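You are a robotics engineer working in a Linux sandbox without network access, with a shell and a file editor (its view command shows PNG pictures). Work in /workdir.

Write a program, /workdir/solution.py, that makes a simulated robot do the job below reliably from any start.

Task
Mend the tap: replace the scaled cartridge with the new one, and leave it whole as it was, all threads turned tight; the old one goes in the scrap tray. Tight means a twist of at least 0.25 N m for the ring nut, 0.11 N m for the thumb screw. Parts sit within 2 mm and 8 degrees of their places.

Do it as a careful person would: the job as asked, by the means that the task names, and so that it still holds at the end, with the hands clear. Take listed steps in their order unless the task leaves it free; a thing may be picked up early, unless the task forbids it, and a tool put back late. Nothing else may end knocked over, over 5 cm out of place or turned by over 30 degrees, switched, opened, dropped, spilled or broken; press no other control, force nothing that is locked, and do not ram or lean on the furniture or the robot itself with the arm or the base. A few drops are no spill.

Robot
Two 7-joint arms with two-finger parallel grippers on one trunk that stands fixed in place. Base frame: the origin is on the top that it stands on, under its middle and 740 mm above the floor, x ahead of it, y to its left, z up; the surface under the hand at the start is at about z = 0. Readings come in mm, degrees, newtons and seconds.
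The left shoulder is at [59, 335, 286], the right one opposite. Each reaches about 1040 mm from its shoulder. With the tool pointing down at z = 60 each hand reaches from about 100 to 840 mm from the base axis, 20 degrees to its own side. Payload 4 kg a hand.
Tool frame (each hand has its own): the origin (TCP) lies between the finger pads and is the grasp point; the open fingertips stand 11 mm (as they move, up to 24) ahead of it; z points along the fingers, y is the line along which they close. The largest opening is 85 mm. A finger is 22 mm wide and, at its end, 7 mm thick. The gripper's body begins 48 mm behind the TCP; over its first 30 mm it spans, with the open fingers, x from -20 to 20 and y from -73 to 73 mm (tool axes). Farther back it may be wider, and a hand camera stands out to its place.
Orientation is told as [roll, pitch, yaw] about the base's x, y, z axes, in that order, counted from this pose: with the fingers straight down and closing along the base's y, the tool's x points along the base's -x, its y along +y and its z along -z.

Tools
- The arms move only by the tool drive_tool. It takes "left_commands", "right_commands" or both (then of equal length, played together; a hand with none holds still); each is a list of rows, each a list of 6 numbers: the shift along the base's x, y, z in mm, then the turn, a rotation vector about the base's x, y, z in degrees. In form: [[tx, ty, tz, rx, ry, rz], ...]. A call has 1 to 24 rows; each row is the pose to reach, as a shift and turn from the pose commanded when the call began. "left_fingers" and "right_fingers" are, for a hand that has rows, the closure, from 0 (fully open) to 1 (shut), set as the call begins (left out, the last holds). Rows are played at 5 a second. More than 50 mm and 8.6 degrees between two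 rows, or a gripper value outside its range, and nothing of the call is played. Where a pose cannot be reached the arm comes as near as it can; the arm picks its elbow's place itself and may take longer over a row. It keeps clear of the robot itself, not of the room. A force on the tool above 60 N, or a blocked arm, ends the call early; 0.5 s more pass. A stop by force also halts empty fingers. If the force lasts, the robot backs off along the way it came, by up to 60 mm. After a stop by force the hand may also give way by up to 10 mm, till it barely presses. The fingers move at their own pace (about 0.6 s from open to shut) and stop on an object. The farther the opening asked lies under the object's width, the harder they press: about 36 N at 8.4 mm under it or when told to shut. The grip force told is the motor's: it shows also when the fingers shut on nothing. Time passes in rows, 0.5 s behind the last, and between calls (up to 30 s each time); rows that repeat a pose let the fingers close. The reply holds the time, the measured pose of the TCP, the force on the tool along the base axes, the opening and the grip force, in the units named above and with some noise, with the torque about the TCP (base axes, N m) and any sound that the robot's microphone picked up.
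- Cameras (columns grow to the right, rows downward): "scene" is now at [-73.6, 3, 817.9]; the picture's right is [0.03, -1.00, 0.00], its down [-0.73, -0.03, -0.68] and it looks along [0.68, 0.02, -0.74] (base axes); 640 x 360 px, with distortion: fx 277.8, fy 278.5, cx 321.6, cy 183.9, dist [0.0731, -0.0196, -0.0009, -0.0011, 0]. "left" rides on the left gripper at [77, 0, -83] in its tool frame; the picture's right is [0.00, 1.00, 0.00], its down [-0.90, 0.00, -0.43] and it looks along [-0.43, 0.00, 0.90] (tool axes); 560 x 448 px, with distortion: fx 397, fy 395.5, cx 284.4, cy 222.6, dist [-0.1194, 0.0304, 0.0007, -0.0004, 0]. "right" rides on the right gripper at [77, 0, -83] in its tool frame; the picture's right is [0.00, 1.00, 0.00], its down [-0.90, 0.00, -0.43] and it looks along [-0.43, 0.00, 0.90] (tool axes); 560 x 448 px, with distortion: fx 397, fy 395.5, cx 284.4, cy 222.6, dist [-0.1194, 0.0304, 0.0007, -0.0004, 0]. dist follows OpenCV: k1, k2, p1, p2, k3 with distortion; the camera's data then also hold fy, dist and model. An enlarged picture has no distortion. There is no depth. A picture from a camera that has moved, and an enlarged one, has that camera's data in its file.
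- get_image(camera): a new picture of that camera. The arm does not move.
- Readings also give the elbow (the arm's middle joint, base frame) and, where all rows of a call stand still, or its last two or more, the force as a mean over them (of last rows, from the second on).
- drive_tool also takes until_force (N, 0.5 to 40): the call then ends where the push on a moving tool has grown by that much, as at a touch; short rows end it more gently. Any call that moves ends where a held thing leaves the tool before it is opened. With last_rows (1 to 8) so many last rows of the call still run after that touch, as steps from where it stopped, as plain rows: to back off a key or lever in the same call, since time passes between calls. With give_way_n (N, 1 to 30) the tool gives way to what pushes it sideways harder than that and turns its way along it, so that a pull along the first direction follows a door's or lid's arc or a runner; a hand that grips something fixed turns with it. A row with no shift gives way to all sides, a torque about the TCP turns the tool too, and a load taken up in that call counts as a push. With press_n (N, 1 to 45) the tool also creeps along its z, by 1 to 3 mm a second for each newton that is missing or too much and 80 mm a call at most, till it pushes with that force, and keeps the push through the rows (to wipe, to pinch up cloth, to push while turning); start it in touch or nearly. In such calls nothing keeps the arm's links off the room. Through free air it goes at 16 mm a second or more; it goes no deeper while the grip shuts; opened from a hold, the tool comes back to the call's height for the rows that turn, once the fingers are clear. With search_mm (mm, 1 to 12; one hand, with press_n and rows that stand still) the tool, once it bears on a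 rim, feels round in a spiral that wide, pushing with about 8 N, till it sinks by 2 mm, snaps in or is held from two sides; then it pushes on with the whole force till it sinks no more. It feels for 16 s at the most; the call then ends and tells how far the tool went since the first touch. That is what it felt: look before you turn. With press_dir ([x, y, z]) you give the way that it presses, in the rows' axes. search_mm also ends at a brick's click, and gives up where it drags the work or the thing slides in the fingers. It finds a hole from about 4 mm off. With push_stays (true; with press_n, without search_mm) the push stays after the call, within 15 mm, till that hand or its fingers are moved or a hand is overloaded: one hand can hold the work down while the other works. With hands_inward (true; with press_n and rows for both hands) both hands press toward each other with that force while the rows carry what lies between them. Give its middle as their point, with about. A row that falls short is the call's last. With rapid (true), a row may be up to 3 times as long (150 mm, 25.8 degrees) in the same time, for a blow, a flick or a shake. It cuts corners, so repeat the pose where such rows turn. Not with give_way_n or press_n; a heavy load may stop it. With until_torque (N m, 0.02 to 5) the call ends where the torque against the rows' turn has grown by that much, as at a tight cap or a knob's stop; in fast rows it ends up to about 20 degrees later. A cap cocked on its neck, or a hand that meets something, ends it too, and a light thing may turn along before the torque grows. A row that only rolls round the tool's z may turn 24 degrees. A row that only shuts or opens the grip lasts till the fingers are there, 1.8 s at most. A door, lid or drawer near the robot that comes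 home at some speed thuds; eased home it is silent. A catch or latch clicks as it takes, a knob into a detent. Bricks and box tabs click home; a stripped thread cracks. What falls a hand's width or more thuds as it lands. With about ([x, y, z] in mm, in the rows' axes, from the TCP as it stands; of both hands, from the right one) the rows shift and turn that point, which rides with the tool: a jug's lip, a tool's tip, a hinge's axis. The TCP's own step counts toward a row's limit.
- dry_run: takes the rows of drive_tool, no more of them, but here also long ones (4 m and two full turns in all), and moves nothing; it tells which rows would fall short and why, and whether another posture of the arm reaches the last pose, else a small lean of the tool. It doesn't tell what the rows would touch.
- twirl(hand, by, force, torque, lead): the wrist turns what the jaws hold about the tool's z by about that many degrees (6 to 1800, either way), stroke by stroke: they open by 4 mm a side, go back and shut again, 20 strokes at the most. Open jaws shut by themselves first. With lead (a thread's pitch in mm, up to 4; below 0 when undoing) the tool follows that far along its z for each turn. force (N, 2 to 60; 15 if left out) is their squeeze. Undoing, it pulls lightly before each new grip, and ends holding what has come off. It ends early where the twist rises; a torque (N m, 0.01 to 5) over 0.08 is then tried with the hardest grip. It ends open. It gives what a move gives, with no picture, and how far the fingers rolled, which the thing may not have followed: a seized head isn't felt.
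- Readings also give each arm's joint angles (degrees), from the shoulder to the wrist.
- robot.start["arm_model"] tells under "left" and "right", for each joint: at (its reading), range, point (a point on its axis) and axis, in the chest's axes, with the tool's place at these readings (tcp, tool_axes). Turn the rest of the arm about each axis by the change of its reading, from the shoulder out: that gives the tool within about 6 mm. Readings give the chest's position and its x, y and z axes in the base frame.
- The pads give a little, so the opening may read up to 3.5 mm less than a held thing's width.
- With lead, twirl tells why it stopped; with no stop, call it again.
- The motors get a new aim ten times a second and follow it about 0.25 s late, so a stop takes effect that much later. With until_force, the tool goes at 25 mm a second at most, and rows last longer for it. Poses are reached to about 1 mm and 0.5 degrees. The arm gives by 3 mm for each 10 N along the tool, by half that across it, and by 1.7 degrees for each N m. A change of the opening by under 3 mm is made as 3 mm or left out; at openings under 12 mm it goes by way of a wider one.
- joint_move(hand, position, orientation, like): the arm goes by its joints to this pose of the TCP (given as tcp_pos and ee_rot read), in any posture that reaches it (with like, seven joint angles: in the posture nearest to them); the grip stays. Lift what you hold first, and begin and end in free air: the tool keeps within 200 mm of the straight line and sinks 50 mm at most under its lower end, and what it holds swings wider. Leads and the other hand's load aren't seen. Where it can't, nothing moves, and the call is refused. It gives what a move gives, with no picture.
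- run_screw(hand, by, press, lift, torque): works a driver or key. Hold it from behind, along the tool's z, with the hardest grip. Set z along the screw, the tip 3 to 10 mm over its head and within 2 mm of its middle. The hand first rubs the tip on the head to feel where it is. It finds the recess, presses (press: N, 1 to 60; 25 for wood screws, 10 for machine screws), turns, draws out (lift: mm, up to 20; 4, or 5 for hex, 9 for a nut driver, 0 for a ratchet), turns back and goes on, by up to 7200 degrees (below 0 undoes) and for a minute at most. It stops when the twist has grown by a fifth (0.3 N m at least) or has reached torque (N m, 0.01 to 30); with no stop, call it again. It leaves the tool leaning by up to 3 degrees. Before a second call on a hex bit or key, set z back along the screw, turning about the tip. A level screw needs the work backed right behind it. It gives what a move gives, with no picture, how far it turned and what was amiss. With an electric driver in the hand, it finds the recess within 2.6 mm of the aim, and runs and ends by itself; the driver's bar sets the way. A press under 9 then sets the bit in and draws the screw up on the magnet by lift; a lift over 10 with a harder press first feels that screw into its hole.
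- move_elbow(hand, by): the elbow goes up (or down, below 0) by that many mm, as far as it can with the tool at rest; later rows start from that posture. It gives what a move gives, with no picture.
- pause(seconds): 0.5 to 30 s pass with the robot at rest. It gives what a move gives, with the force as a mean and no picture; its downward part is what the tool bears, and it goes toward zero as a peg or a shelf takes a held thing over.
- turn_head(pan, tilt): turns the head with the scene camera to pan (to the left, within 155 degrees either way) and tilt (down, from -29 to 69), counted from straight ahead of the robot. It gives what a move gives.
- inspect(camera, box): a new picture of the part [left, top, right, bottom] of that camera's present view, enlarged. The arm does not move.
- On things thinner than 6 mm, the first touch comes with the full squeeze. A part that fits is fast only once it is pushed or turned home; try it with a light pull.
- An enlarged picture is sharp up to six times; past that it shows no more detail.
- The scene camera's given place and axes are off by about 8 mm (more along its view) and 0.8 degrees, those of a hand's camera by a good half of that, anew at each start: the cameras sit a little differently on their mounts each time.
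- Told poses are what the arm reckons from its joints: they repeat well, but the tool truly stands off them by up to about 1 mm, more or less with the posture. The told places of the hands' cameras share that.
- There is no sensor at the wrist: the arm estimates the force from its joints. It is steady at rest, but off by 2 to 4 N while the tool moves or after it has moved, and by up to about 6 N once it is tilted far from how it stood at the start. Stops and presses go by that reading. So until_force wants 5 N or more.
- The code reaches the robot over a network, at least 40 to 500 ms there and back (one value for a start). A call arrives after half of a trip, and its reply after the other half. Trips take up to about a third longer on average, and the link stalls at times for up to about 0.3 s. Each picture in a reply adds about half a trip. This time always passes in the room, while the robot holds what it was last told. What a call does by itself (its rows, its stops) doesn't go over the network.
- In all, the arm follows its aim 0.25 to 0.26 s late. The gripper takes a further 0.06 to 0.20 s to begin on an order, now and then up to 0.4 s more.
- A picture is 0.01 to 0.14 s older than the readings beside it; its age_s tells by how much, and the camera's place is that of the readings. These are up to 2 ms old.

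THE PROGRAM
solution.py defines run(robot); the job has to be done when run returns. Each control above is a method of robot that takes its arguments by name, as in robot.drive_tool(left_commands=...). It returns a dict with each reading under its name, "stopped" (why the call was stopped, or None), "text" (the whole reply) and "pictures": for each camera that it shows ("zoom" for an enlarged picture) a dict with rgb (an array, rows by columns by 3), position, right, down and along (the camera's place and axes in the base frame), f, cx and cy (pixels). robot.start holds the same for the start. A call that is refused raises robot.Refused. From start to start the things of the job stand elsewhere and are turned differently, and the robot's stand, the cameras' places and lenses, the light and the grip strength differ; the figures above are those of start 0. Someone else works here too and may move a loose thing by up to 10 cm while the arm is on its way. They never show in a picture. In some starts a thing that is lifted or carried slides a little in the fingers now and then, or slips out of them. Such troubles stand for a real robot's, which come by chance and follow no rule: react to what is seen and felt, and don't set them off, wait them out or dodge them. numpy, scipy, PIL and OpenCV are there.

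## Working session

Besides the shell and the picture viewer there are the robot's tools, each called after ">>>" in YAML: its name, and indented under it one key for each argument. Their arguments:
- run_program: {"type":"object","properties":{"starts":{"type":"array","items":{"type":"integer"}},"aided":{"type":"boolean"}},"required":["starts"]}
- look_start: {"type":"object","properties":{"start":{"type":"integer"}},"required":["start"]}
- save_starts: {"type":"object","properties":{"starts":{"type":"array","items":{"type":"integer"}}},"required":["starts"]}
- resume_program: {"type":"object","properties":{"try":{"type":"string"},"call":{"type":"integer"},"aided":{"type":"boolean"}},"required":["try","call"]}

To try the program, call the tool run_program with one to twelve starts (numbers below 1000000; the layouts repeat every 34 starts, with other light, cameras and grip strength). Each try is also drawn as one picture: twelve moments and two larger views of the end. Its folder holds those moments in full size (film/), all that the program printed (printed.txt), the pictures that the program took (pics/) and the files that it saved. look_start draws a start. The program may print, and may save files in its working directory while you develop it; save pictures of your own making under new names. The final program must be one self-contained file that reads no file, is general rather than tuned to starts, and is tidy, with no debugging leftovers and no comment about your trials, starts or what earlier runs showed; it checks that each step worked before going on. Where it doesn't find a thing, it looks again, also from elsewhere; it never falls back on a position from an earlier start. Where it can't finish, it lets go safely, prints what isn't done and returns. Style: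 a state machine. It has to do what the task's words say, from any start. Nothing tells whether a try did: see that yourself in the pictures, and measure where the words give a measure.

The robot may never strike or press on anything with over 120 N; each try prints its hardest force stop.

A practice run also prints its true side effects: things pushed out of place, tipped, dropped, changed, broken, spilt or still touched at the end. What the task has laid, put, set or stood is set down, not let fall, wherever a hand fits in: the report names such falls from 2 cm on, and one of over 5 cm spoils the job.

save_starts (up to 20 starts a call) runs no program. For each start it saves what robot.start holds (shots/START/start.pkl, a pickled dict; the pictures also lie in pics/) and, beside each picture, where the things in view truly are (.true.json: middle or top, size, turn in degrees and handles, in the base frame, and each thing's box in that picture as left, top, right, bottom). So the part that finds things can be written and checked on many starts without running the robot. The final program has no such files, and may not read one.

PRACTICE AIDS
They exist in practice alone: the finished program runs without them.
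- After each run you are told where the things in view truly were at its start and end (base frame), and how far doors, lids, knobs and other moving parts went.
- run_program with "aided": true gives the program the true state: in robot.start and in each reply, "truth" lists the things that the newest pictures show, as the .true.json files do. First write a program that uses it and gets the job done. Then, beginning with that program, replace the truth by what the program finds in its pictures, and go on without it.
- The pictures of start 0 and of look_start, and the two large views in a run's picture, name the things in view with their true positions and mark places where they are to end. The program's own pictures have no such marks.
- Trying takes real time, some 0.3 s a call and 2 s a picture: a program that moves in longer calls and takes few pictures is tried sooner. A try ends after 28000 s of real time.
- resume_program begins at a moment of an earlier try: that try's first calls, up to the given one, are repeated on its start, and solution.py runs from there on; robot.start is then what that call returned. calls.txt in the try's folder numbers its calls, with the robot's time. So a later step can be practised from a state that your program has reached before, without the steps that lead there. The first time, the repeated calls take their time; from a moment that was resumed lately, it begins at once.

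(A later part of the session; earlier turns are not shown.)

```bash
cd /workdir; wc -l src/*.py dbg.py; cat src/a_geometry.py src/b_vision.py
```

```text
  111 src/a_geometry.py
  275 src/b_vision.py
  147 src/c_things.py
  214 src/d_arm.py
  116 src/e_bench.py
  187 src/f_hand.py
  334 src/g_job.py
  107 dbg.py
 1491 total
"""Mend the mixer tap: take it apart, scrap the scaled cartridge, fit the new one and put it together.

One arm does the work. The scene camera finds the tap, the hand's camera is calibrated on it, and
every part is measured by fitting a model of its edges to the pictures. Units: mm, degrees, newtons.
"""
from collections import Counter
from dataclasses import dataclass

import cv2
import numpy as np
from scipy.optimize import least_squares
from scipy.spatial.transform import Rotation

UP = np.array([0., 0., 1.])
DOWN = np.diag([-1., 1., -1.])


class Stuck(Exception):
    """The job cannot go on."""


class Dropped(Exception):
    """The part has left the fingers."""


# ---------------------------------------------------------------- geometry

def turn(axes, angles):
    return Rotation.from_euler(axes, angles, degrees=True).as_matrix()


def wrap(angle, period=360.):
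    return (angle + period / 2) % period - period / 2


def heading(vector):
    return np.degrees(np.arctan2(vector[1], vector[0]))


def unit(angle):
    return np.array([np.cos(np.radians(angle)), np.sin(np.radians(angle)), 0.])


def at(point, z):
    return np.array([point[0], point[1], z], float)


def apart(a, b):
    """Level distance between points."""
    return np.linalg.norm((np.asarray(a) - b)[..., :2], axis=-1)


def level_grid(centre, half, step):
    span = np.arange(-half, half + step / 2, step)
    return centre + np.stack(np.meshgrid(span, span, [0.], indexing='ij'), -1)[:, :, 0]


class Pose:
    """A frame; calling it takes points from the frame into its parent."""

    def __init__(self, origin, axes=np.eye(3)):
        self.origin, self.axes = np.array(origin, float), axes

    def __call__(self, points):
        return np.asarray(points, float) @ self.axes.T + self.origin

    def __matmul__(self, other):
        return Pose(self(other.origin), self.axes @ other.axes)

    def local(self, points):
        return (points - self.origin) @ self.axes

    def inverse(self):
        return Pose(self.local(np.zeros(3)), self.axes.T)

    def shifted(self, shift):
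        return Pose(self.origin + shift, self.axes)

    def spun(self, angle):
        return Pose(self.origin, self.axes @ turn('z', angle))

    def nudged(self, step, frame=np.eye(3), about=np.zeros(3)):
        """Shifted by step[:3] and turned by step[3:] in the frame's axes, about a point of its own."""
        spin = Rotation.from_rotvec(frame @ step[3:], degrees=True).as_matrix()
        pivot = self(about)
        return Pose(pivot + spin @ (self.origin - pivot) + frame @ step[:3], spin @ self.axes)

    @property
    def z(self):
        return self.origin[2]

    @property
    def yaw(self):
        return heading(self.axes[:, 0])

    @property
    def tilt(self):
        return np.degrees(np.arccos(np.clip(self.axes[2, 2], -1, 1)))


def tool(position, yaw, lean=0.):
    """A tool pose with a level closing line; a lean above 0 lifts the camera's side."""
    return Pose(position, turn('yz', [lean, yaw]) @ DOWN)


def attitude(pose):
    """The yaw and lean of a tool pose."""
    yaw = heading(pose.axes[:, 1]) - 90
    return yaw, np.degrees(np.arctan2(-pose.axes[:, 2] @ unit(yaw), -pose.axes[2, 2]))


# ---------------------------------------------------------------- pictures

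BENCH_CHROMA = (-.17, .15)


def sample(image, pixels):
    count = pixels.size // 2
    rows = np.resize(pixels.astype(np.float32), (count // 512 + 1, 512, 2))
    return cv2.remap(image, rows, None, cv2.INTER_LINEAR).reshape(-1, 3)[:count].reshape(*pixels.shape[:-1], 3)


def chroma(rgb):
    """Log ratios of red to green and of green to blue."""
    level = np.log(rgb.astype(np.float32) + 8)
    return level[..., 0] - level[..., 1], level[..., 1] - level[..., 2]


def is_bench(rgb):
    red, yellow = chroma(rgb)
    return (red < -.075) & (red > -.4) & (yellow > .03) & (yellow < .32)


def is_wood(rgb):
    red, yellow = chroma(rgb)
    return (red > .1) & (red < .5) & (yellow > .27)


def is_blue(rgb):
    red, yellow = chroma(rgb)
    return (red < -.12) & (yellow < -.1)


def is_red(rgb):
    red, yellow = chroma(rgb)
    return (red > .5) & (yellow < .35)


def is_gold(rgb):
    red, yellow = chroma(rgb)
    return (red > -.1) & (yellow > .45)


def is_brown(rgb):
    red, yellow = chroma(rgb)
    return (red > -.06) & (red < .4) & (yellow > .1)


def is_plain(rgb):
    red, yellow = chroma(rgb)
    return (np.abs(red) < .22) & (np.abs(yellow - .05) < .22)


def densest(mask, grid, width):
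    """The grid's point with the most of the mask in a square of that width round it, and the share there."""
    size = int(width / apart(grid[0, 0], grid[0, 1])) | 1
    share = cv2.blur(cv2.blur(mask.astype(np.float32), (size, size)), (size // 3 | 1, size // 3 | 1))
    return grid[np.unravel_index(share.argmax(), share.shape)], share.max()


class View:
    """A picture with its camera; mount corrects the camera's place in the hand's axes, gains its colour cast."""

    def __init__(self, picture, hand=Pose(np.zeros(3)), mount=np.zeros(6), gains=np.ones(3)):
        self.picture, self.hand, self.gains = picture, hand, gains
        self.rgb = np.ascontiguousarray(picture['rgb'])
        self.size = np.array(self.rgb.shape[1::-1])
        self.focal = np.array([picture['f'], picture.get('fy', picture['f'])])
        self.middle = np.array([picture['cx'], picture['cy']])
        self.dist = np.array(picture.get('dist', np.zeros(5)), float)
        self.slopes = {}
        self.remount(mount)

    def remount(self, mount):
        told = np.array([self.picture[name] for name in ('right', 'down', 'along')], float)
        self.position = np.array(self.picture['position']) + self.hand.axes @ mount[:3]
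        self.axes = told @ Rotation.from_rotvec(self.hand.axes @ mount[3:], degrees=True).as_matrix().T

    def project(self, points):
        local = (points - self.position) @ self.axes.T
        depth = np.maximum(local[..., 2], 1.)
        x, y = local[..., 0] / depth, local[..., 1] / depth
        k1, k2, p1, p2, _ = self.dist
        r = np.minimum(x * x + y * y, 2.5)
        bend = 1 + k1 * r + k2 * r * r
        bent = [x * bend + 2 * p1 * x * y + p2 * (r + 2 * x * x), y * bend + p1 * (r + 2 * y * y) + 2 * p2 * x * y]
        return np.stack(bent, -1) * self.focal + self.middle

    def inside(self, pixels):
        return np.all((pixels > 3) & (pixels < self.size - 4), -1)

    def scale(self, point):
        """Pixels for each mm at a point."""
        return self.focal[0] / max(30., (point - self.position) @ self.axes[2])

    def colours(self, points):
        """The colours at the points; black outside the picture."""
        return sample(self.rgb, self.project(points)) * self.gains

    def balance(self, points):
        """Set the gains by points that lie mostly on the bare bench."""
        pixels = self.project(points)
        red, yellow = np.median(chroma(sample(self.rgb, pixels)[self.inside(pixels)]), 1)
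        self.gains = np.exp(np.clip([BENCH_CHROMA[0] - red, 0, yellow - BENCH_CHROMA[1]], -.2, .2))

    def box(self, centre, half):
        """The part of the picture that shows so many mm round a point."""
        reach = np.minimum(half * self.scale(centre) * self.size / self.size[1], self.size / 2)
        middle = np.clip(self.project(centre), reach, self.size - reach)
        return [int(round(v)) for v in (*(middle - reach), *(middle + reach))]

    def contrast(self, pixels, normals, blur):
        """The change of colour at the pixels, along the normals and across them."""
        blur = max(.75, round(blur * 4) / 4)
        if blur not in self.slopes:
            smooth = cv2.GaussianBlur(np.sqrt(self.rgb.astype(np.float32) * 255), (0, 0), blur)
            self.slopes[blur] = [cv2.Sobel(smooth, -1, *way, scale=blur / 3.2) for way in ((1, 0), (0, 1))]
        gx, gy = (sample(slope, pixels) for slope in self.slopes[blur])
        nx, ny = normals[..., :1], normals[..., 1:]
        return np.linalg.norm(gx * nx + gy * ny, axis=-1), np.linalg.norm(gy * nx - gx * ny, axis=-1)

    def hidden(self, points, screens):
        """Which points lie behind one of the screens (functions that tell if points are in a solid)."""
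        way = self.position - points
        way = way / np.linalg.norm(way, axis=-1, keepdims=True)
        rays = points[..., None, :] + way[..., None, :] * np.geomspace(1, 260, 56)[:, None]
        return np.any([screen(rays).any(-1) for screen in screens], 0) | ~self.inside(self.project(points))


# ---------------------------------------------------------------- edge models

def circle(radius, z, x=0., y=0., gap=2.):
    """Edge points with their tangents."""
    angle = np.linspace(0, 2 * np.pi, max(12, int(2 * np.pi * radius / gap)), endpoint=False)
    cos, sin, zero = np.cos(angle), np.sin(angle), np.zeros_like(angle)
    return np.stack([x + radius * cos, y + radius * sin, z + zero, -sin, cos, zero], 1)


def line(a, b, gap=2.5):
    a, way = np.array(a, float), np.subtract(b, a)
    count = max(2, int(round(np.linalg.norm(way) / gap)))
    points = a + way * (np.arange(count)[:, None] + .5) / count
    return np.hstack([points, np.tile(way / np.linalg.norm(way), (count, 1))])


def rectangle(x, y, z, gap, corner=0.):
    return np.vstack([line((corner - x, side * y, z), (x - corner, side * y, z), gap) for side in (-1, 1)] +
                     [line((side * x, corner - y, z), (side * x, y - corner, z), gap) for side in (-1, 1)])


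def bar(x0, z0, x1, z1, y, gap=3.):
    """The top of a bar that reaches out along x."""
    return np.vstack([line((x0, side * y, z0), (x1, side * y, z1), gap) for side in (-1, 1)] +
                     [line((x1, -y, z1), (x1, y, z1), gap)])


class Shape:
    """Edges of a thing, with the cones (z0, z1, r0, r1) and boxes (x0, x1, y0, y1, z0, z1) that fill it.

    flanks are cylinders (z0, z1, r) whose outline counts as an edge too.
    """

    def __init__(self, edges, cones=(), boxes=(), flanks=()):
        self.edges, self.cones, self.boxes, self.flanks = np.vstack(edges), cones, boxes, flanks
        self.bounds = np.stack([self.edges[:, :3].min(0), self.edges[:, :3].max(0)], 1).ravel()

    def fills(self, points):
        radius, z = np.hypot(points[..., 0], points[..., 1]), points[..., 2]
        full = np.zeros(z.shape, bool)
        for z0, z1, r0, r1 in self.cones:
            full |= (z > z0 + .3) & (z < z1 - .3) & (radius < r0 + (r1 - r0) * (z - z0) / (z1 - z0) - .6)
        for box in self.boxes:
            full |= np.all((points > np.add(box[::2], .3)) & (points < np.subtract(box[1::2], .3)), -1)
        return full

    def screen(self, pose):
        return lambda points: self.fills(pose.local(points))

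    def trace(self, view, pose, screens):
        """The edge points in sight, their pixels and the edges' normals there."""
        eye, edges = pose.local(view.position), [self.edges]
        for z0, z1, radius in self.flanks:
            if apart(eye, 0) > 1.5 * radius:
                side = np.degrees(np.arccos(radius / apart(eye, 0)))
                rims = [radius * unit(heading(eye) + sign * side) for sign in (-1, 1)]
                edges += [line(at(rim, z0), at(rim, z1)) for rim in rims]
        edges = np.vstack(edges)
        edges = edges[~view.hidden(pose(edges[:, :3]), [self.screen(pose), *screens])]
        pixels = view.project(pose(edges[:, :3]))
        along = view.project(pose(edges[:, :3] + edges[:, 3:])) - pixels
        return edges[:, :3], pixels, along[:, ::-1] * [1, -1] / (np.linalg.norm(along, axis=1, keepdims=True) + 1e-9)


def search(view, shape, poses, half, step, screens=(), weight=None):
    """The pose, shifted level within half, that puts the shape's edges best on the picture's; and its merit.

    weight(pose, shifts) tells how likely each shift is on other grounds.
    """
    shifts = level_grid(np.zeros(3), half, step).reshape(-1, 1, 3)
    best, merit = poses[0], -1.
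    for pose in poses:
        points, _, normals = shape.trace(view, pose, screens)
        if len(points) > len(shape.edges) / 5:
            blur = .4 * step * view.scale(pose.origin)
            along, across = view.contrast(view.project(pose(points) + shifts), normals, blur)
            merits = np.mean((along - across) / (along + across + 10), 1) * (weight(pose, shifts) if weight else 1)
            if merits.max() > merit:
                best, merit = pose.shifted(shifts[merits.argmax(), 0]), merits.max()
    return best, merit


def pair_up(view, shape, pose, reach, screens=()):
    """For each edge point in sight: the picture's edge within reach of it, and how clear that is."""
    points, pixels, normals = shape.trace(view, pose, screens)
    if not len(points):
        return points, pixels, normals, np.zeros(0)
    scale = view.scale(pose(points.mean(0)))
    span = np.linspace(-1, 1, 25)
    offsets = span * max(2., reach * scale)
    along, across = view.contrast(pixels[:, None] + normals[:, None] * offsets[:, None], normals[:, None], .2 * scale)
    clear = np.clip(along - 1.5 * across, 0, None) ** 2
    clear = clear / (clear + 12 ** 2)
    clear[:, 1:-1] *= (along[:, 1:-1] >= along[:, :-2]) & (along[:, 1:-1] > along[:, 2:])
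    rows = np.arange(len(points))
    peak = 1 + np.argmax((clear * (1 - span ** 2 / 2))[:, 1:-1], 1)
    before, top, after = (along[rows, peak + k] for k in (-1, 0, 1))
    between = np.clip((before - after) / (2 * (before - 2 * top + after) - 1e-6), -.5, .5)
    shift = offsets[peak] + between * (offsets[1] - offsets[0])
    return points, pixels + normals * shift[:, None], normals, clear[rows, peak]


def misses(view, pose, pairs, soft):
    """Residuals of the paired edges; those far over soft (mm) count for little."""
    points, pixels, normals, clear = pairs
    if not len(points):
        return clear
    miss = np.sum((view.project(pose(points)) - pixels) * normals, 1) / view.scale(pose(points.mean(0)))
    return np.sign(miss) * np.sqrt(clear * np.log1p((miss / soft) ** 2))


def refine(view, shape, start, slack, screens=(), frame=np.eye(3), about=np.zeros(3), reaches=(2., 1., .6)):
    """The pose fitted to the picture, and the share of its edges that are seen.

    slack tells how far it is likely to lie off the start: three shifts and three turns in the frame's axes.
    """
    spread = np.diag(slack)[:, np.nonzero(slack)[0]]
    change, pose = np.zeros(spread.shape[1]), start
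    for reach in reaches:
        pairs = pair_up(view, shape, pose, reach, screens)
        change = least_squares(
            lambda x: np.r_[misses(view, start.nudged(spread @ x, frame, about), pairs, reach / 3), x],
            change, max_nfev=12).x
        pose = start.nudged(spread @ change, frame, about)
    clear = pair_up(view, shape, pose, .6, screens)[3]
    return pose, clear.sum() / max(len(clear), len(shape.edges) / 3)


def adjust(sights, pose, riders=()):
    """The hand camera's mount and a thing's level pose that agree with all sights: (view, paired edges).

    riders are sights of what is fixed to the hand.
    """
    def placed(x):
        return pose.nudged(np.array([x[6], x[7], 0, 0, 0, x[8]]))

    def residuals(x, soft):
        for view, _ in sights:
            view.remount(x[:6])
        return np.hstack([*(misses(view, placed(x), pairs, soft) for view, pairs in sights),
                          *(misses(view, view.hand, pairs, soft) for view, pairs in riders),
                          x[:6] / [2, 2, 2, .2, .2, .2]])

    change = np.zeros(9)
    for soft in (5., 1., .4):
        change = least_squares(residuals, change, args=(soft,), max_nfev=20).x
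    return change[:6], placed(change)
```

```bash
cd /workdir; cat src/c_things.py src/d_arm.py
```

```text
# ---------------------------------------------------------------- the things

SCREW_TOP, BLOCK_TOP, TRAY_FLOOR, TRAY_RIM, TIPPED = 181., 36., 4., 30., 13.2

# The tap's frame lies on the bench under its axis, with x along the spout.
BODY = dict(cones=[(BLOCK_TOP, 146, 27, 27), (146, 165, 9, 9)], boxes=[(0, 114, -14, 14, 68, 95)])
MARKS = [rectangle(55, 85, BLOCK_TOP, 5, 8), circle(6.9, SCREW_TOP, gap=1.1),
         *[circle(3.3, 37.5, x, y, 1.5) for x in (-42, 42) for y in (-72, 72)],
         *[circle(2.7, BLOCK_TOP, 12, y, 1.2) for y in (-58, 58)]]
TAP_MARKS = Shape(MARKS, BODY['cones'] + [(146, 167, 20, 20), (167, SCREW_TOP, 10, 10)],
                  BODY['boxes'] + [(0, 87, -11, 11, 155, 176)])
TAP = Shape([*MARKS, bar(30, 85, 111.5, 93.6, 12.2), bar(22, 166, 84.4, 173.2, 8.4)], TAP_MARKS.cones,
            [(0, 112, -13, 13, 68, 84), (0, 85, -9, 9, 155, 165)])
OPEN_TAP = Shape(MARKS, BODY['cones'], BODY['boxes'] + [(-55, 55, -85, 85, 0, BLOCK_TOP)])
# The pads of the open fingers, in the tool's frame.
PADS = Shape([line((x0, side * y0, z0), (x1, side * y1, z1), 1.4) for side in (-1, 1) for x0, y0, z0, x1, y1, z1 in (
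    (11, 44.43, 7, 11, 44.43, -25), (11, 49.59, 7, 11, 49.59, -25), (11, 44, 7.78, 11, 49.5, 7.78),
    (-11, 42.95, 6, -11, 42.95, -15), (5, 42.95, 11.28, -5, 42.95, 11.28))])
TRAY = Shape([rectangle(65, 50, TRAY_RIM, 4, 14), rectangle(62, 47, TRAY_RIM, 4, 14)])
STEM = Shape([rectangle(4.9, 4.9, 70.9, 1, .5), circle(2.45, 70.9, gap=.9)])
CARTRIDGE = Shape([circle(15.05, 4.85), circle(14.45, 39.6), circle(10.6, 39.4), circle(9.4, 53.2), STEM.edges],
                  [(5, 39.5, 15, 15), (39.5, 53.2, 10.5, 10.5)], [(-5, 5, -5, 5, 52, 71)],
                  [(6, 38, 15), (41, 52, 10.55)])


@dataclass(frozen=True)
class Part:
    """A part of the tap; its frame lies at the middle of its foot."""
    name: str
    shape: Shape
    colour: object  # tells the part's pixels
    width: float  # where it is gripped
    grip_from: float  # the fingers bear from this height up
    height: float
    seat: float  # height of its foot on the tap
    entry: float  # how far over its seat it is clear of the tap
    loose: float  # how far over its seat it rests before it is pushed or screwed down
    feeler: float  # the opening with which the fingertips meet its top
    period: float = 360.  # turn after which it fits again
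    marked: bool = False  # whether pictures show how it is turned
    snug: bool = False  # whether it is a push fit

    @property
    def middle(self):
        return UP * self.height / 2

    @property
    def pivot(self):
        """The point between the fingers."""
        return UP * (self.grip_from + 6)

    @property
    def skin(self):
        """Points that show the part's colour."""
        _, top, _, radius = self.shape.cones[0]
        return circle(radius - 2.5, top, gap=8)[:, :3]

    def grasp(self, yaw, lean):
        """The tool's pose on the part, in the part's frame."""
        hand, slant = tool(np.zeros(3), yaw, lean), np.radians(abs(lean))
        contact = self.grip_from + 6 * np.cos(slant) + 11 * np.sin(slant)
        return hand.shifted(contact * UP - hand((fingertip(self.width) - 6) * UP))


HANDLE = Part('handle', Shape(
    [circle(19, 1.1), circle(18.95, 17.6), circle(18.05, 19), circle(6.9, 31.9, gap=1.5), circle(9, 31.9),
     bar(22, 15, 84.8, 23, 9)],
    [(1, 18.5, 19, 19), (18, 31, 10, 10)], flanks=[(2, 16, 19)]),
    is_plain, width=38, grip_from=3, height=32, seat=149, entry=21, loose=0, feeler=0, marked=True)
DOME = Part('dome cover', Shape(
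    [circle(25.45, .5), circle(25.45, 23), circle(14, 30.2, gap=1.5), circle(11.2, 30.2, gap=1.5)],
    [(0, 23, 25.5, 25.5), (23, 30, 25.5, 14)], flanks=[(1, 22, 25.4)]),
    is_plain, width=51, grip_from=4, height=30, seat=116, entry=52, loose=4, feeler=25, period=15, snug=True)
NUT = Part('ring nut', Shape(
    [circle(22, -.2), circle(21.7, 18.7), circle(11.9, 18.7, gap=1.2)], [(0, 18.7, 22, 22)], flanks=[(1, 17, 22)]),
    is_gold, width=44, grip_from=3.5, height=19, seat=119, entry=50, loose=4.4, feeler=28, period=15)
OLD, NEW = (Part(name, CARTRIDGE, colour, width=21, grip_from=41, height=71, seat=93, entry=43, loose=27.5,
                 feeler=0, period=180, marked=True, snug=True)
            for name, colour in (('scaled cartridge', is_brown), ('new cartridge', is_blue)))


@dataclass(frozen=True)
class Thread:
    """Something that the fingers screw down."""
    name: str
    part: Part  # whose top it is
    width: float
    grip_height: float  # of the TCP
    turns: float
    pitch: float
    tight: float  # N m


SCREW_THREAD = Thread('thumb screw', HANDLE, width=20, grip_height=193.5, turns=4, pitch=.7, tight=.15)
NUT_THREAD = Thread('ring nut', NUT, width=44, grip_height=143.5, turns=3, pitch=1.45, tight=.35)


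def locate(view, part, guess, half, screens):
    """The part's likeliest upright pose within half of the guess."""
    def tinted(pose, shifts):
        return np.sqrt(part.colour(view.colours(pose(part.skin) + shifts)).mean(1))

    tile = min(half, 24)
    poses = [guess.shifted(shift) for shift in level_grid(np.zeros(3), half - tile, 2 * tile).reshape(-1, 3)]
    poses = [pose for pose in poses if view.inside(view.project(pose(part.middle)))] or [guess]
    return search(view, part.shape, poses, tile, max(1., tile / 12), screens, tinted)


def stance(view, pose, screens):
    """The pose of a cartridge, which stands on its two pins or has tipped sideways onto its rim."""
    upright = Pose(at(pose(NEW.middle), pose.z), turn('z', pose.yaw))
    tipped = [upright.nudged(np.r_[0, 0, -.2, TIPPED * unit(way)], about=NEW.middle) for way in range(0, 360, 15)]
    return search(view, CARTRIDGE, [upright, *tipped], 7, .7, screens)[0]


def orient(view, part, pose, screens):
    """The pose, turned so that the lever or the stem's square lies as in the picture."""
    shape, span, step = (STEM, 90, 3) if part.shape is CARTRIDGE else (part.shape, 360, 2)
    found, _ = search(view, shape, [pose.spun(yaw) for yaw in range(0, span, step)], 2, .5, screens)
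    return found


def pin_marks(view, pose, screens):
    """How much paler the cartridge's shoulder is on its x axis, where the pins are marked, than on its y axis."""
    patch = level_grid(np.array([12.8, 0, 39.6]), .6, .6).reshape(-1, 3) * [1, 2, 1]
    pallor = []
    for yaw in (0, 90):
        points = np.vstack([pose.spun(yaw + back)(patch) for back in (0, 180)])
        seen = ~view.hidden(points, [CARTRIDGE.screen(pose), *screens])
        red, yellow = chroma(view.colours(points))
        pallor.append(np.mean((red + yellow)[seen]) if seen.sum() > 4 else np.nan)
    return pallor[0] - pallor[1]


def fit_held(view, part, expected, screens):
    """The pose of a part between the fingers, where it can slide and pivot; and the share of its edges seen."""
    frame, pivot = view.hand.axes, part.pivot
    slack = [1.5, .3, 1.5, .3, 3, 2 * part.marked]

    def around(pose, shifts, tilts):
        return [pose.nudged(np.array([0, 0, z, 0, tilt, 0]), frame, pivot) for z in shifts for tilt in tilts]

    pose, share = refine(view, part.shape, expected, slack, screens, frame, pivot, (.8, .6))
    slid, _ = search(view, part.shape, around(expected, range(-9, 16, 3), range(-20, 21, 5)), 10, 1.25, screens)
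    slid, _ = search(view, part.shape, around(slid, range(-3, 4), range(-6, 7, 2)), 2.4, .4, screens)
    slid, slid_share = refine(view, part.shape, slid, slack, screens, frame, pivot, (1., .8, .6))
    return (slid, slid_share) if slid_share > share + .04 else (pose, share)
# ---------------------------------------------------------------- the arm

UPPER_ARM, FOREARM, WRIST = 420., 314., 310.
LET_SLIP = 'left the tool'
CAMERA = Pose([77, 0, -83], turn('zy', [90, -25.47]))


def fingertip(opening):
    """How far the fingertips stand ahead of the TCP."""
    return np.interp(opening, [0, 25, 40, 55, 70, 85], [23.9, 24, 22.8, 20.1, 16.3, 11])


def hand_points(opening, width):
    """Points on the hand's outside, in the tool's frame, as it closes from an opening to a width."""
    inner, tip = opening / 2, fingertip(width)
    slices = [(tip, 11, inner, inner + 7), (tip - 18, 11, inner, inner + 9), (tip - 38, 14, inner, inner + 22),
              (-34, 19, inner, min(73, inner + 40)), (-50, 20, 0, 72), (-78, 20, 0, 73)]
    points = [(x, side * y, z) for z, depth, near, far in slices
              for x in (-depth, 0, depth) for y in np.linspace(near, far, 3) for side in (-1, 1)]
    points += [at(46 * unit(angle), z) for z in (-85, -125, -170, -220, -270, -320) for angle in range(0, 360, 30)]
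    points += [(x, y, z) for x in (55, 80, 105) for y in (-45, 0, 45) for z in (-68, -110)]
    return np.array(points, float)


class Arm:
    """One arm with its fingers and camera; keeps track of the pose that was last commanded."""

    def __init__(self, robot, side):
        self.robot, self.side, self.reply = robot, side, robot.start
        self.sign = 1 if side == 'left' else -1
        joints = robot.start['arm_model'][side]['point']
        self.shoulder = at(joints[0], joints[1][2]) + robot.start['chest position']
        self.aim, self.holding, self.snapped = self.pose, False, False
        self.mount, self.gains = np.zeros(6), np.ones(3)
        self.first_view = self.view(robot.start['pictures'][side])

    def read(self, name):
        return np.array(self.reply[f'{self.side}_{name}'], float)

    @property
    def pose(self):
        return Pose(self.read('tcp_pos'), turn('xyz', self.read('ee_rot')) @ DOWN)

    @property
    def opening(self):
        return float(self.read('grip_width'))

    def grips(self, width):
        return abs(self.opening - width) < 3 and self.read('grasp_force') > 5

    def extension(self, pose):
        """The way from the shoulder to the wrist."""
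        return pose(-WRIST * UP) - self.shoulder

    def easy_yaw(self, point):
        """The tool's yaw at a point that leaves the last joint in the middle of its range."""
        return heading(point - self.shoulder) - 180

    def twist(self, pose):
        return wrap(attitude(pose)[0] - heading(self.extension(pose)) + 180)

    def effort(self, pose):
        """Small for an easy pose; over 20 for one that is at the arm's limits or beyond."""
        way = self.extension(pose)
        length = np.linalg.norm(way)
        corner = np.arccos(np.clip((FOREARM ** 2 + length ** 2 - UPPER_ARM ** 2) / (2 * FOREARM * length), -1, 1))
        slope = np.arcsin(way[2] / length) - corner
        forearm = np.cos(slope) * unit(heading(way)) + np.sin(slope) * UP
        bend = np.degrees(np.arccos(np.clip(forearm @ pose.axes[:, 2], -1, 1)))
        twist = abs(self.twist(pose))
        beyond = np.clip([length - 715, 265 - length, 200 - apart(way, 0), bend - 108, twist - 155], 0, None)
        return 4 * beyond.sum() + (twist / 80) ** 2 + abs(attitude(pose)[1]) / 10

    def drawn_in(self, pose):
        """The pose, shifted level toward the shoulder as far as the arm's length demands."""
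        way = self.extension(pose)
        return pose.shifted(-unit(heading(way)) * max(0, apart(way, 0) - np.sqrt(718 ** 2 - way[2] ** 2)))

    def call(self, name, **arguments):
        self.reply = getattr(self.robot, name)(hand=self.side, **arguments)
        self.aim = self.pose
        return self.reply

    def drive(self, poses, opening=None, **options):
        """Play the poses as rows; tells why the call was stopped, if it was."""
        turns = [Rotation.from_matrix(pose.axes @ self.aim.axes.T).as_rotvec(degrees=True) for pose in poses]
        options[f'{self.side}_commands'] = [[*map(float, pose.origin - self.aim.origin), *map(float, spin)]
                                            for pose, spin in zip(poses, turns)]
        if opening is not None:
            options[f'{self.side}_fingers'] = float(np.clip(1 - opening / 85, 0, 1))
        self.reply = self.robot.drive_tool(**options)
        stop = self.reply['stopped'] or ('out of reach' if 'out of reach' in self.reply['text'] else '')
        self.snapped |= 'snap' in self.reply['text'].partition('heard')[2]
        force = self.read('wrist_force')
        loaded = np.linalg.norm(force) > 6
        if stop or 'press_n' in options:
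            self.aim = self.pose.shifted(-.3 * force[2] * UP * loaded)
        elif loaded:
            self.aim = poses[-1]
        else:
            # The commanded pose is never told, so unloaded readings keep the reckoning from drifting.
            lag = Rotation.from_matrix(self.pose.axes @ poses[-1].axes.T).as_rotvec(degrees=True)
            self.aim = poses[-1].nudged(.3 * np.r_[self.pose.origin - poses[-1].origin, lag])
        if LET_SLIP in stop and self.holding:
            raise Dropped
        return stop

    def move(self, goal, step=40., opening=None, **options):
        """Go straight to the goal, turning the way that keeps the last joint in range."""
        start = self.aim
        (yaw, lean), (last_yaw, last_lean) = attitude(start), attitude(goal)
        swing = wrap(last_yaw - yaw)
        if abs(swing) > 25:
            joint = -self.sign * self.read('joint angles')[6]
            twist = joint + wrap(self.twist(start) - joint)
            swing = self.twist(goal) - twist + wrap(heading(self.extension(goal)) - heading(self.extension(start)))
        way = goal.origin - start.origin
        count = int(max(np.linalg.norm(way) / step, np.hypot(swing, last_lean - lean) / 7.5)) + 1
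        poses = [tool(start.origin + way * share, yaw + swing * share, lean + (last_lean - lean) * share)
                 for share in np.minimum(np.arange(1, count + 2) / count, 1)]
        wide = abs(swing) > 100
        for rows in np.array_split(poses, -(-len(poses) // (11 if wide else 24))):
            stop = self.drive(rows, opening, **options)
            opening = None
            if stop:
                return self.move(goal, step, **options) if LET_SLIP in stop else stop
            if wide:
                self.raise_elbow()
        return ''

    def go(self, goal, step=40., opening=None):
        """A move through free air, to the goal or as near as the arm reaches."""
        goal = self.drawn_in(goal)
        stop = self.move(goal, step, opening)
        if stop == 'out of reach' and np.linalg.norm(self.pose.origin - goal.origin) > 4:
            self.untangle()
            self.move(Pose(at(goal.origin, self.aim.z), goal.axes))
            stop = self.move(goal, step)
        if stop and np.linalg.norm(self.pose.origin - goal.origin) > 4:
            raise Stuck(f'the arm did not get through ({stop})')

    def raise_elbow(self):
        """Turning the tool swings the elbow aside; bring it back over the line from shoulder to wrist."""
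        if abs(self.read('joint angles')[2]) > 100:
            self.untangle()
        aside = np.inf
        for _ in range(4):
            before, aside = aside, abs((self.read('elbow') - self.shoulder) @ unit(heading(self.extension(self.pose)) + 90))
            if aside < 50 or aside > before - 5:
                return
            try:
                self.call('move_elbow', by=200)
            except self.robot.Refused:
                return

    def untangle(self):
        """Rise, and go by the joints to the posture with the elbow up."""
        start = self.aim
        way = self.extension(start)
        self.move(Pose(at(start.origin, 340), start.axes))
        easy = at(self.shoulder + 430 * unit(heading(way)), 340)
        like = [-self.sign * heading(way), 20, 0, 100, 0, 60, 0]
        self.call('joint_move', position=easy.tolist(), orientation=[0, 0, float(wrap(self.easy_yaw(easy)))],
                  like=[float(angle) for angle in like])
        self.move(Pose(at(start.origin, 340), start.axes))

    def grip(self, opening):
        self.drive([self.aim] * 4, opening)

    def roll(self, position, swing, opening, sink=0.):
        """Set the fingers, then turn the upright tool about its own axis."""
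        yaw, count = attitude(self.aim)[0], int(abs(swing) / 23.5) + 1
        sunk = [tool(position - sink * UP, yaw + swing * row / count) for row in range(count + 1)]
        return self.drive([tool(position, yaw)] * 4 + sunk, opening)

    def lower(self, goal, over, step=2., force=6.):
        """Go down till something is touched, at most a little past the goal; tells how high over it that was."""
        height = np.inf
        for _ in range(4):
            stop = self.move(goal.shifted(-over * UP), step, until_force=force)
            height, before = self.pose.z - goal.z, height
            if not stop or height < 2 or before - height < 1.5:
                break
        return height

    def press(self, force, rows=6, **options):
        """Push straight down."""
        return self.drive([self.aim] * rows, press_n=force, press_dir=[0, 0, -1], **options)

    def view(self, picture):
        """The picture with its camera, placed by the tool's reading."""
        axes = np.array([picture[name] for name in ('right', 'down', 'along')]).T @ CAMERA.axes.T
        hand = Pose(self.read('tcp_pos'), axes)
        return View(dict(picture, position=hand(CAMERA.origin)), hand, self.mount, self.gains)

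    def look(self):
        return self.view(self.robot.get_image(camera=self.side)['pictures'][self.side])

    def zoom(self, centre, half):
        """An enlarged picture of so many mm round a point."""
        box = self.first_view.box(self.first_view.hand(self.pose.local(centre)), half)
        return self.view(self.robot.inspect(camera=self.side, box=box)['pictures']['zoom'])

    def screen(self):
        """Tells which points lie in the fingers."""
        pose, inner, tip = self.pose, self.opening / 2, fingertip(self.opening)

        def fills(points):
            x, y, z = np.moveaxis(pose.local(points), -1, 0)
            back = np.clip(tip - 25 - z, 0, None)
            return (z < tip + 1) & (np.abs(x) < 12.5 + back / 4) & (np.abs(y) > inner - .3) & (np.abs(y) < inner + 13 + 2 * back)
        return fills
```

```bash
cd /workdir; cat src/e_bench.py src/f_hand.py
```

```text
# ---------------------------------------------------------------- the bench

CELL, CLUTTER_TOP = 4., 28.
TRUNK = (-200, 130, -130, 130, 0, 700)
TAP_BOXES = [(-55, 55, -85, 85, 0, BLOCK_TOP), (-25, 25, -25, 25, 0, 160), (0, 114, -14, 14, 0, 95)]


def box_distance(points, box):
    beyond = np.maximum(np.subtract(box[::2], points), points - box[1::2])
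    return np.linalg.norm(np.clip(beyond, 0, None), axis=-1) + np.minimum(beyond.max(-1), 0)


class Bench:
    """Where the things stand and how much room they leave."""

    def __init__(self, robot):
        self.robot = robot
        self.mount = np.zeros(6)
        self.tap = self.tray = self.leaflet = None
        self.parts = {}
        self.cells = level_grid(np.array([500., 0., 0.]), 760, CELL)
        self.bare = np.zeros(self.cells.shape[:2], bool)
        self.clearing = None

    def view(self, reply):
        view = View(reply['pictures']['scene'], mount=self.mount)
        view.balance(level_grid(np.array([380., 0., 0.]), 300, 10))
        return view

    def look(self):
        return self.view(self.robot.get_image(camera='scene'))

    def find_tap(self, view):
        """Note the tap's place, if the picture shows it."""
        grid = level_grid(np.array([480., 0., BLOCK_TOP]), 480, CELL)
        middle, wood = densest(is_wood(view.colours(grid)), grid, 130)
        pose, merit = search(view, TAP, [Pose(at(middle, 0), turn('z', yaw)) for yaw in range(0, 360, 5)], 36, 3)
        if wood > .3 and merit > .17:
            self.tap = pose
        return self.tap is not None

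    def correct(self, view, tap):
        """Take the tap's true pose, and turn the scene camera so that it sees the tap there."""
        seen, true = (pose(BLOCK_TOP * UP) - view.position for pose in (self.tap, tap))
        self.mount[3:] += np.degrees(np.cross(seen, true) / (seen @ true))
        self.tap = tap
        view.remount(self.mount)

    def find_tray(self, view, screens=()):
        """Note the tray's place, if the picture shows it."""
        grid = level_grid(at(self.tap.origin, TRAY_RIM), 500, CELL)
        middle, red = densest(is_red(view.colours(grid)), grid, 100)
        if red < .3:
            return False
        inner = level_grid(UP * TRAY_RIM, 1, .25).reshape(-1, 3) * [58, 43, 1]
        poses = [Pose(at(middle, self.tap.z), turn('z', yaw)) for yaw in range(0, 180, 5)]
        pose, merit = search(view, TRAY, poses, 42, 3, screens,
                             lambda pose, shifts: is_red(view.colours(pose(inner) + shifts)).mean(1) ** 2)
        if merit > .1:
            self.tray = pose
        return merit > .1

    def in_tray(self, view, part):
        """Whether the picture shows the part's colour with the tray's all round it."""
        grid = level_grid(self.tray(20 * UP), 70, 2)
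        middle, share = densest(part.colour(view.colours(grid)) & ~is_red(view.colours(grid)), grid, 24)
        return share > .5 and is_red(view.colours(middle + circle(32, 0)[:, :3])).mean() > .4

    def shown_bare(self, view):
        return cv2.medianBlur(is_bench(view.colours(self.cells)).astype(np.uint8), 3) > 0

    def remap(self, bare):
        self.bare = bare
        self.clearing = CELL * cv2.distanceTransform(bare.astype(np.uint8), cv2.DIST_L2, 5)

    def block(self, point, radius):
        self.remap(self.bare & (apart(self.cells, point) > radius))

    def still_bare(self, view, point, radius, screens):
        """Whether the picture shows nothing within the radius of the point; what it does show goes on the map."""
        taken = (apart(self.cells, point) < radius) & ~self.shown_bare(view)
        taken[taken] = ~view.hidden(self.cells[taken], screens)
        taken = cv2.erode(taken.astype(np.uint8), np.ones((4, 4), np.uint8)) > 0
        self.remap(self.bare & ~taken)
        return not taken.any()

    def survey(self, view):
        """Add the bench that the picture shows bare to the map, and fit the leaflet's foot behind the tap."""
        self.remap(self.bare | self.shown_bare(view))
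        strip = level_grid(np.zeros(3), 1, .05) * [20, 180, 0]

        def step(foot):
            return np.mean((self.free(foot(strip)) > 0) * np.where(strip[..., 0] > 0, 1, -1.5))

        feet = [self.tap @ Pose([-behind, 0, 0], turn('z', yaw)) for behind in range(132, 300, 4) for yaw in range(-20, 21, 2)]
        foot = max(feet, key=step)
        self.leaflet = Pose(foot.origin, foot.axes @ turn('y', -25))

    def free(self, points):
        """How far the bare bench reaches round the points."""
        index = np.clip(np.rint((points - self.cells[0, 0]) / CELL).astype(int), 0, len(self.cells) - 1)
        return self.clearing[index[..., 0], index[..., 1]]

    def screens(self, but=None):
        """What may hide a part."""
        return [OPEN_TAP.screen(self.tap)] + [part.shape.screen(pose) for part, pose in self.parts.items() if part is not but]

    def solids(self, but):
        solids = [(self.tap, box) for box in TAP_BOXES] + [(self.leaflet, (-150, 0, -300, 300, 0, 300))]
        solids += [(Pose(np.zeros(3)), TRUNK)]
        return solids + [(pose, part.shape.bounds) for part, pose in self.parts.items() if part is not but]

    def room(self, points, but=None):
        """The distance from each point to the nearest thing."""
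        clutter = np.hypot(self.free(points), np.clip(points[..., 2] - CLUTTER_TOP, 0, None))
        return np.min([clutter] + [box_distance(pose.local(points), box) for pose, box in self.solids(but)], 0)
# ---------------------------------------------------------------- handling

TRANSIT, HOVER, MARGIN = 236., 46., 24.


def levelled(pose, grasp, anchor):
    """The tool's pose for a grasp on a part at this pose, with a level closing line; exact at the part's anchor."""
    hand = pose @ grasp
    hand = tool(hand.origin, *attitude(hand))
    return hand.shifted(pose(anchor) - hand(grasp.local(anchor)))


class Handling:
    """The skills that the job is made of."""

    def __init__(self, robot):
        self.robot, self.bench = robot, Bench(robot)
        self.arm = None
        self.part = self.held = None  # what the fingers hold, and its pose in the tool's frame

    def over_tap(self, z):
        return self.bench.tap(z * UP)

    def work_yaw(self):
        """The easier of the two yaws that keep the fingers off the lever."""
        easy = self.arm.easy_yaw(self.bench.tap.origin)
        return easy + wrap(self.bench.tap.yaw - easy, 180)

    def seats(self, part):
        first = 90 if part.shape is CARTRIDGE else 0
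        return [(self.bench.tap @ Pose(part.seat * UP)).spun(first + yaw) for yaw in np.arange(0, 360, part.period)]

    def cost(self, pose, part):
        """How awkward or cramped it is to handle the part with the tool at this pose."""
        if apart(pose.origin, self.bench.tap.origin) < 25:
            return self.arm.effort(pose)
        room = self.bench.room(pose(hand_points(part.width + MARGIN, part.width)), part).min()
        return self.arm.effort(pose) + max(0, 12 - room) ** 2 / 4

    def plan(self, part, pose, goals, leans=(0,), pull=False):
        """The grasp that suits the part where it stands and at the best of the goals."""
        def near_cost(grasp):
            hand = pose @ grasp
            return self.cost(hand, part) + pull * max(0, apart(self.arm.extension(hand), 0) - 520) / 5

        def cost(grasp):
            return near_cost(grasp) + min(self.arm.effort(goal @ grasp) for goal in goals)

        yaws = (0, 180) if part is HANDLE else range(0, 360, 10)
        grasps = sorted((part.grasp(yaw, lean) for yaw in yaws for lean in leans), key=near_cost)
        return min(grasps[:160], key=cost)

    def travel(self, goal, opening=None):
        """Go to the goal by way of a height that clears everything."""
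        arm = self.arm
        if arm.aim.z < TRANSIT - 4:
            arm.go(Pose(at(arm.aim.origin, TRANSIT), arm.aim.axes))
        arm.raise_elbow()
        arm.go(Pose(at(goal.origin, max(TRANSIT, goal.z)), goal.axes), opening=opening)
        arm.raise_elbow()
        arm.go(goal)
        if self.part and not arm.grips(self.part.width):
            raise Dropped

    def viewpoint(self, point, but=None):
        """An easy pose from which the hand's camera sees the point."""
        def cost(pose, back):
            ray = np.linspace(at(point, 25), pose(CAMERA.origin), 40)
            hidden = any(screen(ray).any() for screen in self.bench.screens(but))
            cramped = self.bench.room(pose(hand_points(85, 85))).min() < 25
            return self.arm.effort(pose) + 10 * hidden + 50 * cramped + abs(back - 35) / 30

        options = [(tool(at(point - back * unit(yaw), TRANSIT), yaw), back)
                   for yaw in range(0, 360, 15) for back in (-30, 35, 90, 150)]
        return min(options, key=lambda option: cost(*option))[0]

    def round_about(self, pose):
        """The pose, then others farther and farther from it, as far as the arm can look."""
        places = [pose] + [pose.shifted(far * unit(way)) for far in (130, 300) for way in range(0, 360, 60)]
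        return [place for place in places if apart(place.origin, self.arm.shoulder) < 950 and place.origin[0] > 0]

    def blinds(self, but=None):
        """All that may be in the way of the hand's camera."""
        carried = [self.part.shape.screen(self.arm.pose @ self.held)] if self.part else []
        return [self.arm.screen(), *carried, *self.bench.screens(but)]

    def sight(self, part, guess, half=10., turned=False):
        """The part's pose near the guess from an enlarged picture, or None."""
        view = self.arm.zoom(guess(part.middle), 90 if part is HANDLE and turned else 62 if part is HANDLE else 45)
        screens, tips = self.blinds(part), part.shape is CARTRIDGE
        pose, _ = locate(view, part, guess, half, screens)
        if turned and tips:
            pose = stance(view, pose, screens)
        if turned and part.marked:
            pose = orient(view, part, pose, screens)
        give = float(pose.tilt > 5)
        pose, share = refine(view, part.shape, pose, [2, 2, give / 2, give, give, 3 * part.marked], screens)
        if turned and part is NEW and pin_marks(view, pose, screens) < 0:
            pose = pose.spun(90)
        return pose if share > .45 and part.colour(view.colours(pose(part.skin))).mean() > .2 else None

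    def find(self, part):
        """Look for the part where it was last seen, and then farther round."""
        arm, bench = self.arm, self.bench
        for place in self.round_about(bench.parts.get(part, bench.tap)):
            self.travel(self.viewpoint(place.origin, part), 85)
            guess = Pose(at(place.origin, bench.tap.z), turn('z', place.yaw))
            guess, merit = locate(arm.look(), part, guess, 144, self.blinds(part))
            if merit > .15 and apart(guess.origin, place.origin) > 40:
                self.travel(self.viewpoint(guess.origin, part))
            pose = merit > .15 and self.sight(part, guess, turned=True)
            if pose:
                bench.parts[part] = pose
                return pose
        raise Stuck(f'the {part.name} is nowhere to be seen')

    def find_tray(self):
        """Look for the tray where it was last seen, and then farther round."""
        bench = self.bench
        for place in self.round_about(bench.tray or bench.tap):
            self.travel(self.viewpoint(place.origin))
            if bench.find_tray(self.arm.look(), self.blinds()):
                return
        raise Stuck('the scrap tray is nowhere to be seen')

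    def close_on(self, part, pose):
        """Shut the fingers on the part at this pose; tells whether they hold it."""
        arm = self.arm
        held = arm.pose.inverse() @ pose
        arm.grip(0)
        if not arm.grips(part.width):
            arm.grip(min(85, part.width + MARGIN))
            return False
        # The fingers draw the part to their middle and square it up between them.
        skew = np.cross(held.axes[:, 2], [0, 1, 0]) * np.degrees(np.arcsin(held.axes[1, 2]))
        self.part, self.held = part, held.nudged(np.r_[0, -held(part.pivot)[1], 0, -skew], about=part.pivot)
        arm.holding = True
        self.bench.parts.pop(part, None)
        return True

    def let_go(self):
        width = self.part.width
        self.part, self.held, self.arm.holding = None, None, False
        self.arm.drive([self.arm.pose] * 5, min(85, width + MARGIN))

    def measure(self):
        """Fit the held part in the picture: it may have slid or pivoted between the fingers."""
        arm, part = self.arm, self.part
        view = arm.zoom((arm.pose @ self.held)(part.middle), 45)
        pose, share = fit_held(view, part, view.hand @ self.held, [arm.screen()])
        if share > .45:
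            self.held = view.hand.inverse() @ pose

    def hand_for(self, goal):
        """The tool's pose that brings the held part to the goal."""
        return levelled(goal, self.held.inverse(), np.zeros(3))

    def carry(self, goal):
        """Carry the held part to high over the goal."""
        hand = self.hand_for(goal)
        self.travel(Pose(at(hand.origin, TRANSIT), hand.axes))

    def approach(self, goal, height):
        """See how the held part sits in the fingers and bring it to so high over the goal."""
        self.measure()
        hand = self.hand_for(goal)
        self.arm.go(hand.shifted(height * UP), 25)
        return hand

    def feel(self, part, highest=0., force=8.):
        """Press on the tap with the fingertips; tells how far over the seated part's top they bear."""
        arm = self.arm
        hand = tool(self.over_tap(part.seat + part.height + fingertip(part.feeler)), self.work_yaw())
        clear = (highest + 10) * UP
        if apart(arm.aim.origin, hand.origin) > 3 or abs(attitude(arm.aim)[1]) > 3:
            self.travel(hand.shifted(clear))
        else:
            hand = tool(hand.origin, attitude(arm.aim)[0])
            arm.go(hand.shifted(clear))
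        arm.grip(part.feeler)
        arm.lower(hand, 4, 2, 5)
        if force > 8:
            arm.press(force, 8)
        arm.press(8, 4)
        height = arm.pose.z - hand.z
        arm.go(hand.shifted((max(height, 0) + 10) * UP))
        return height
```

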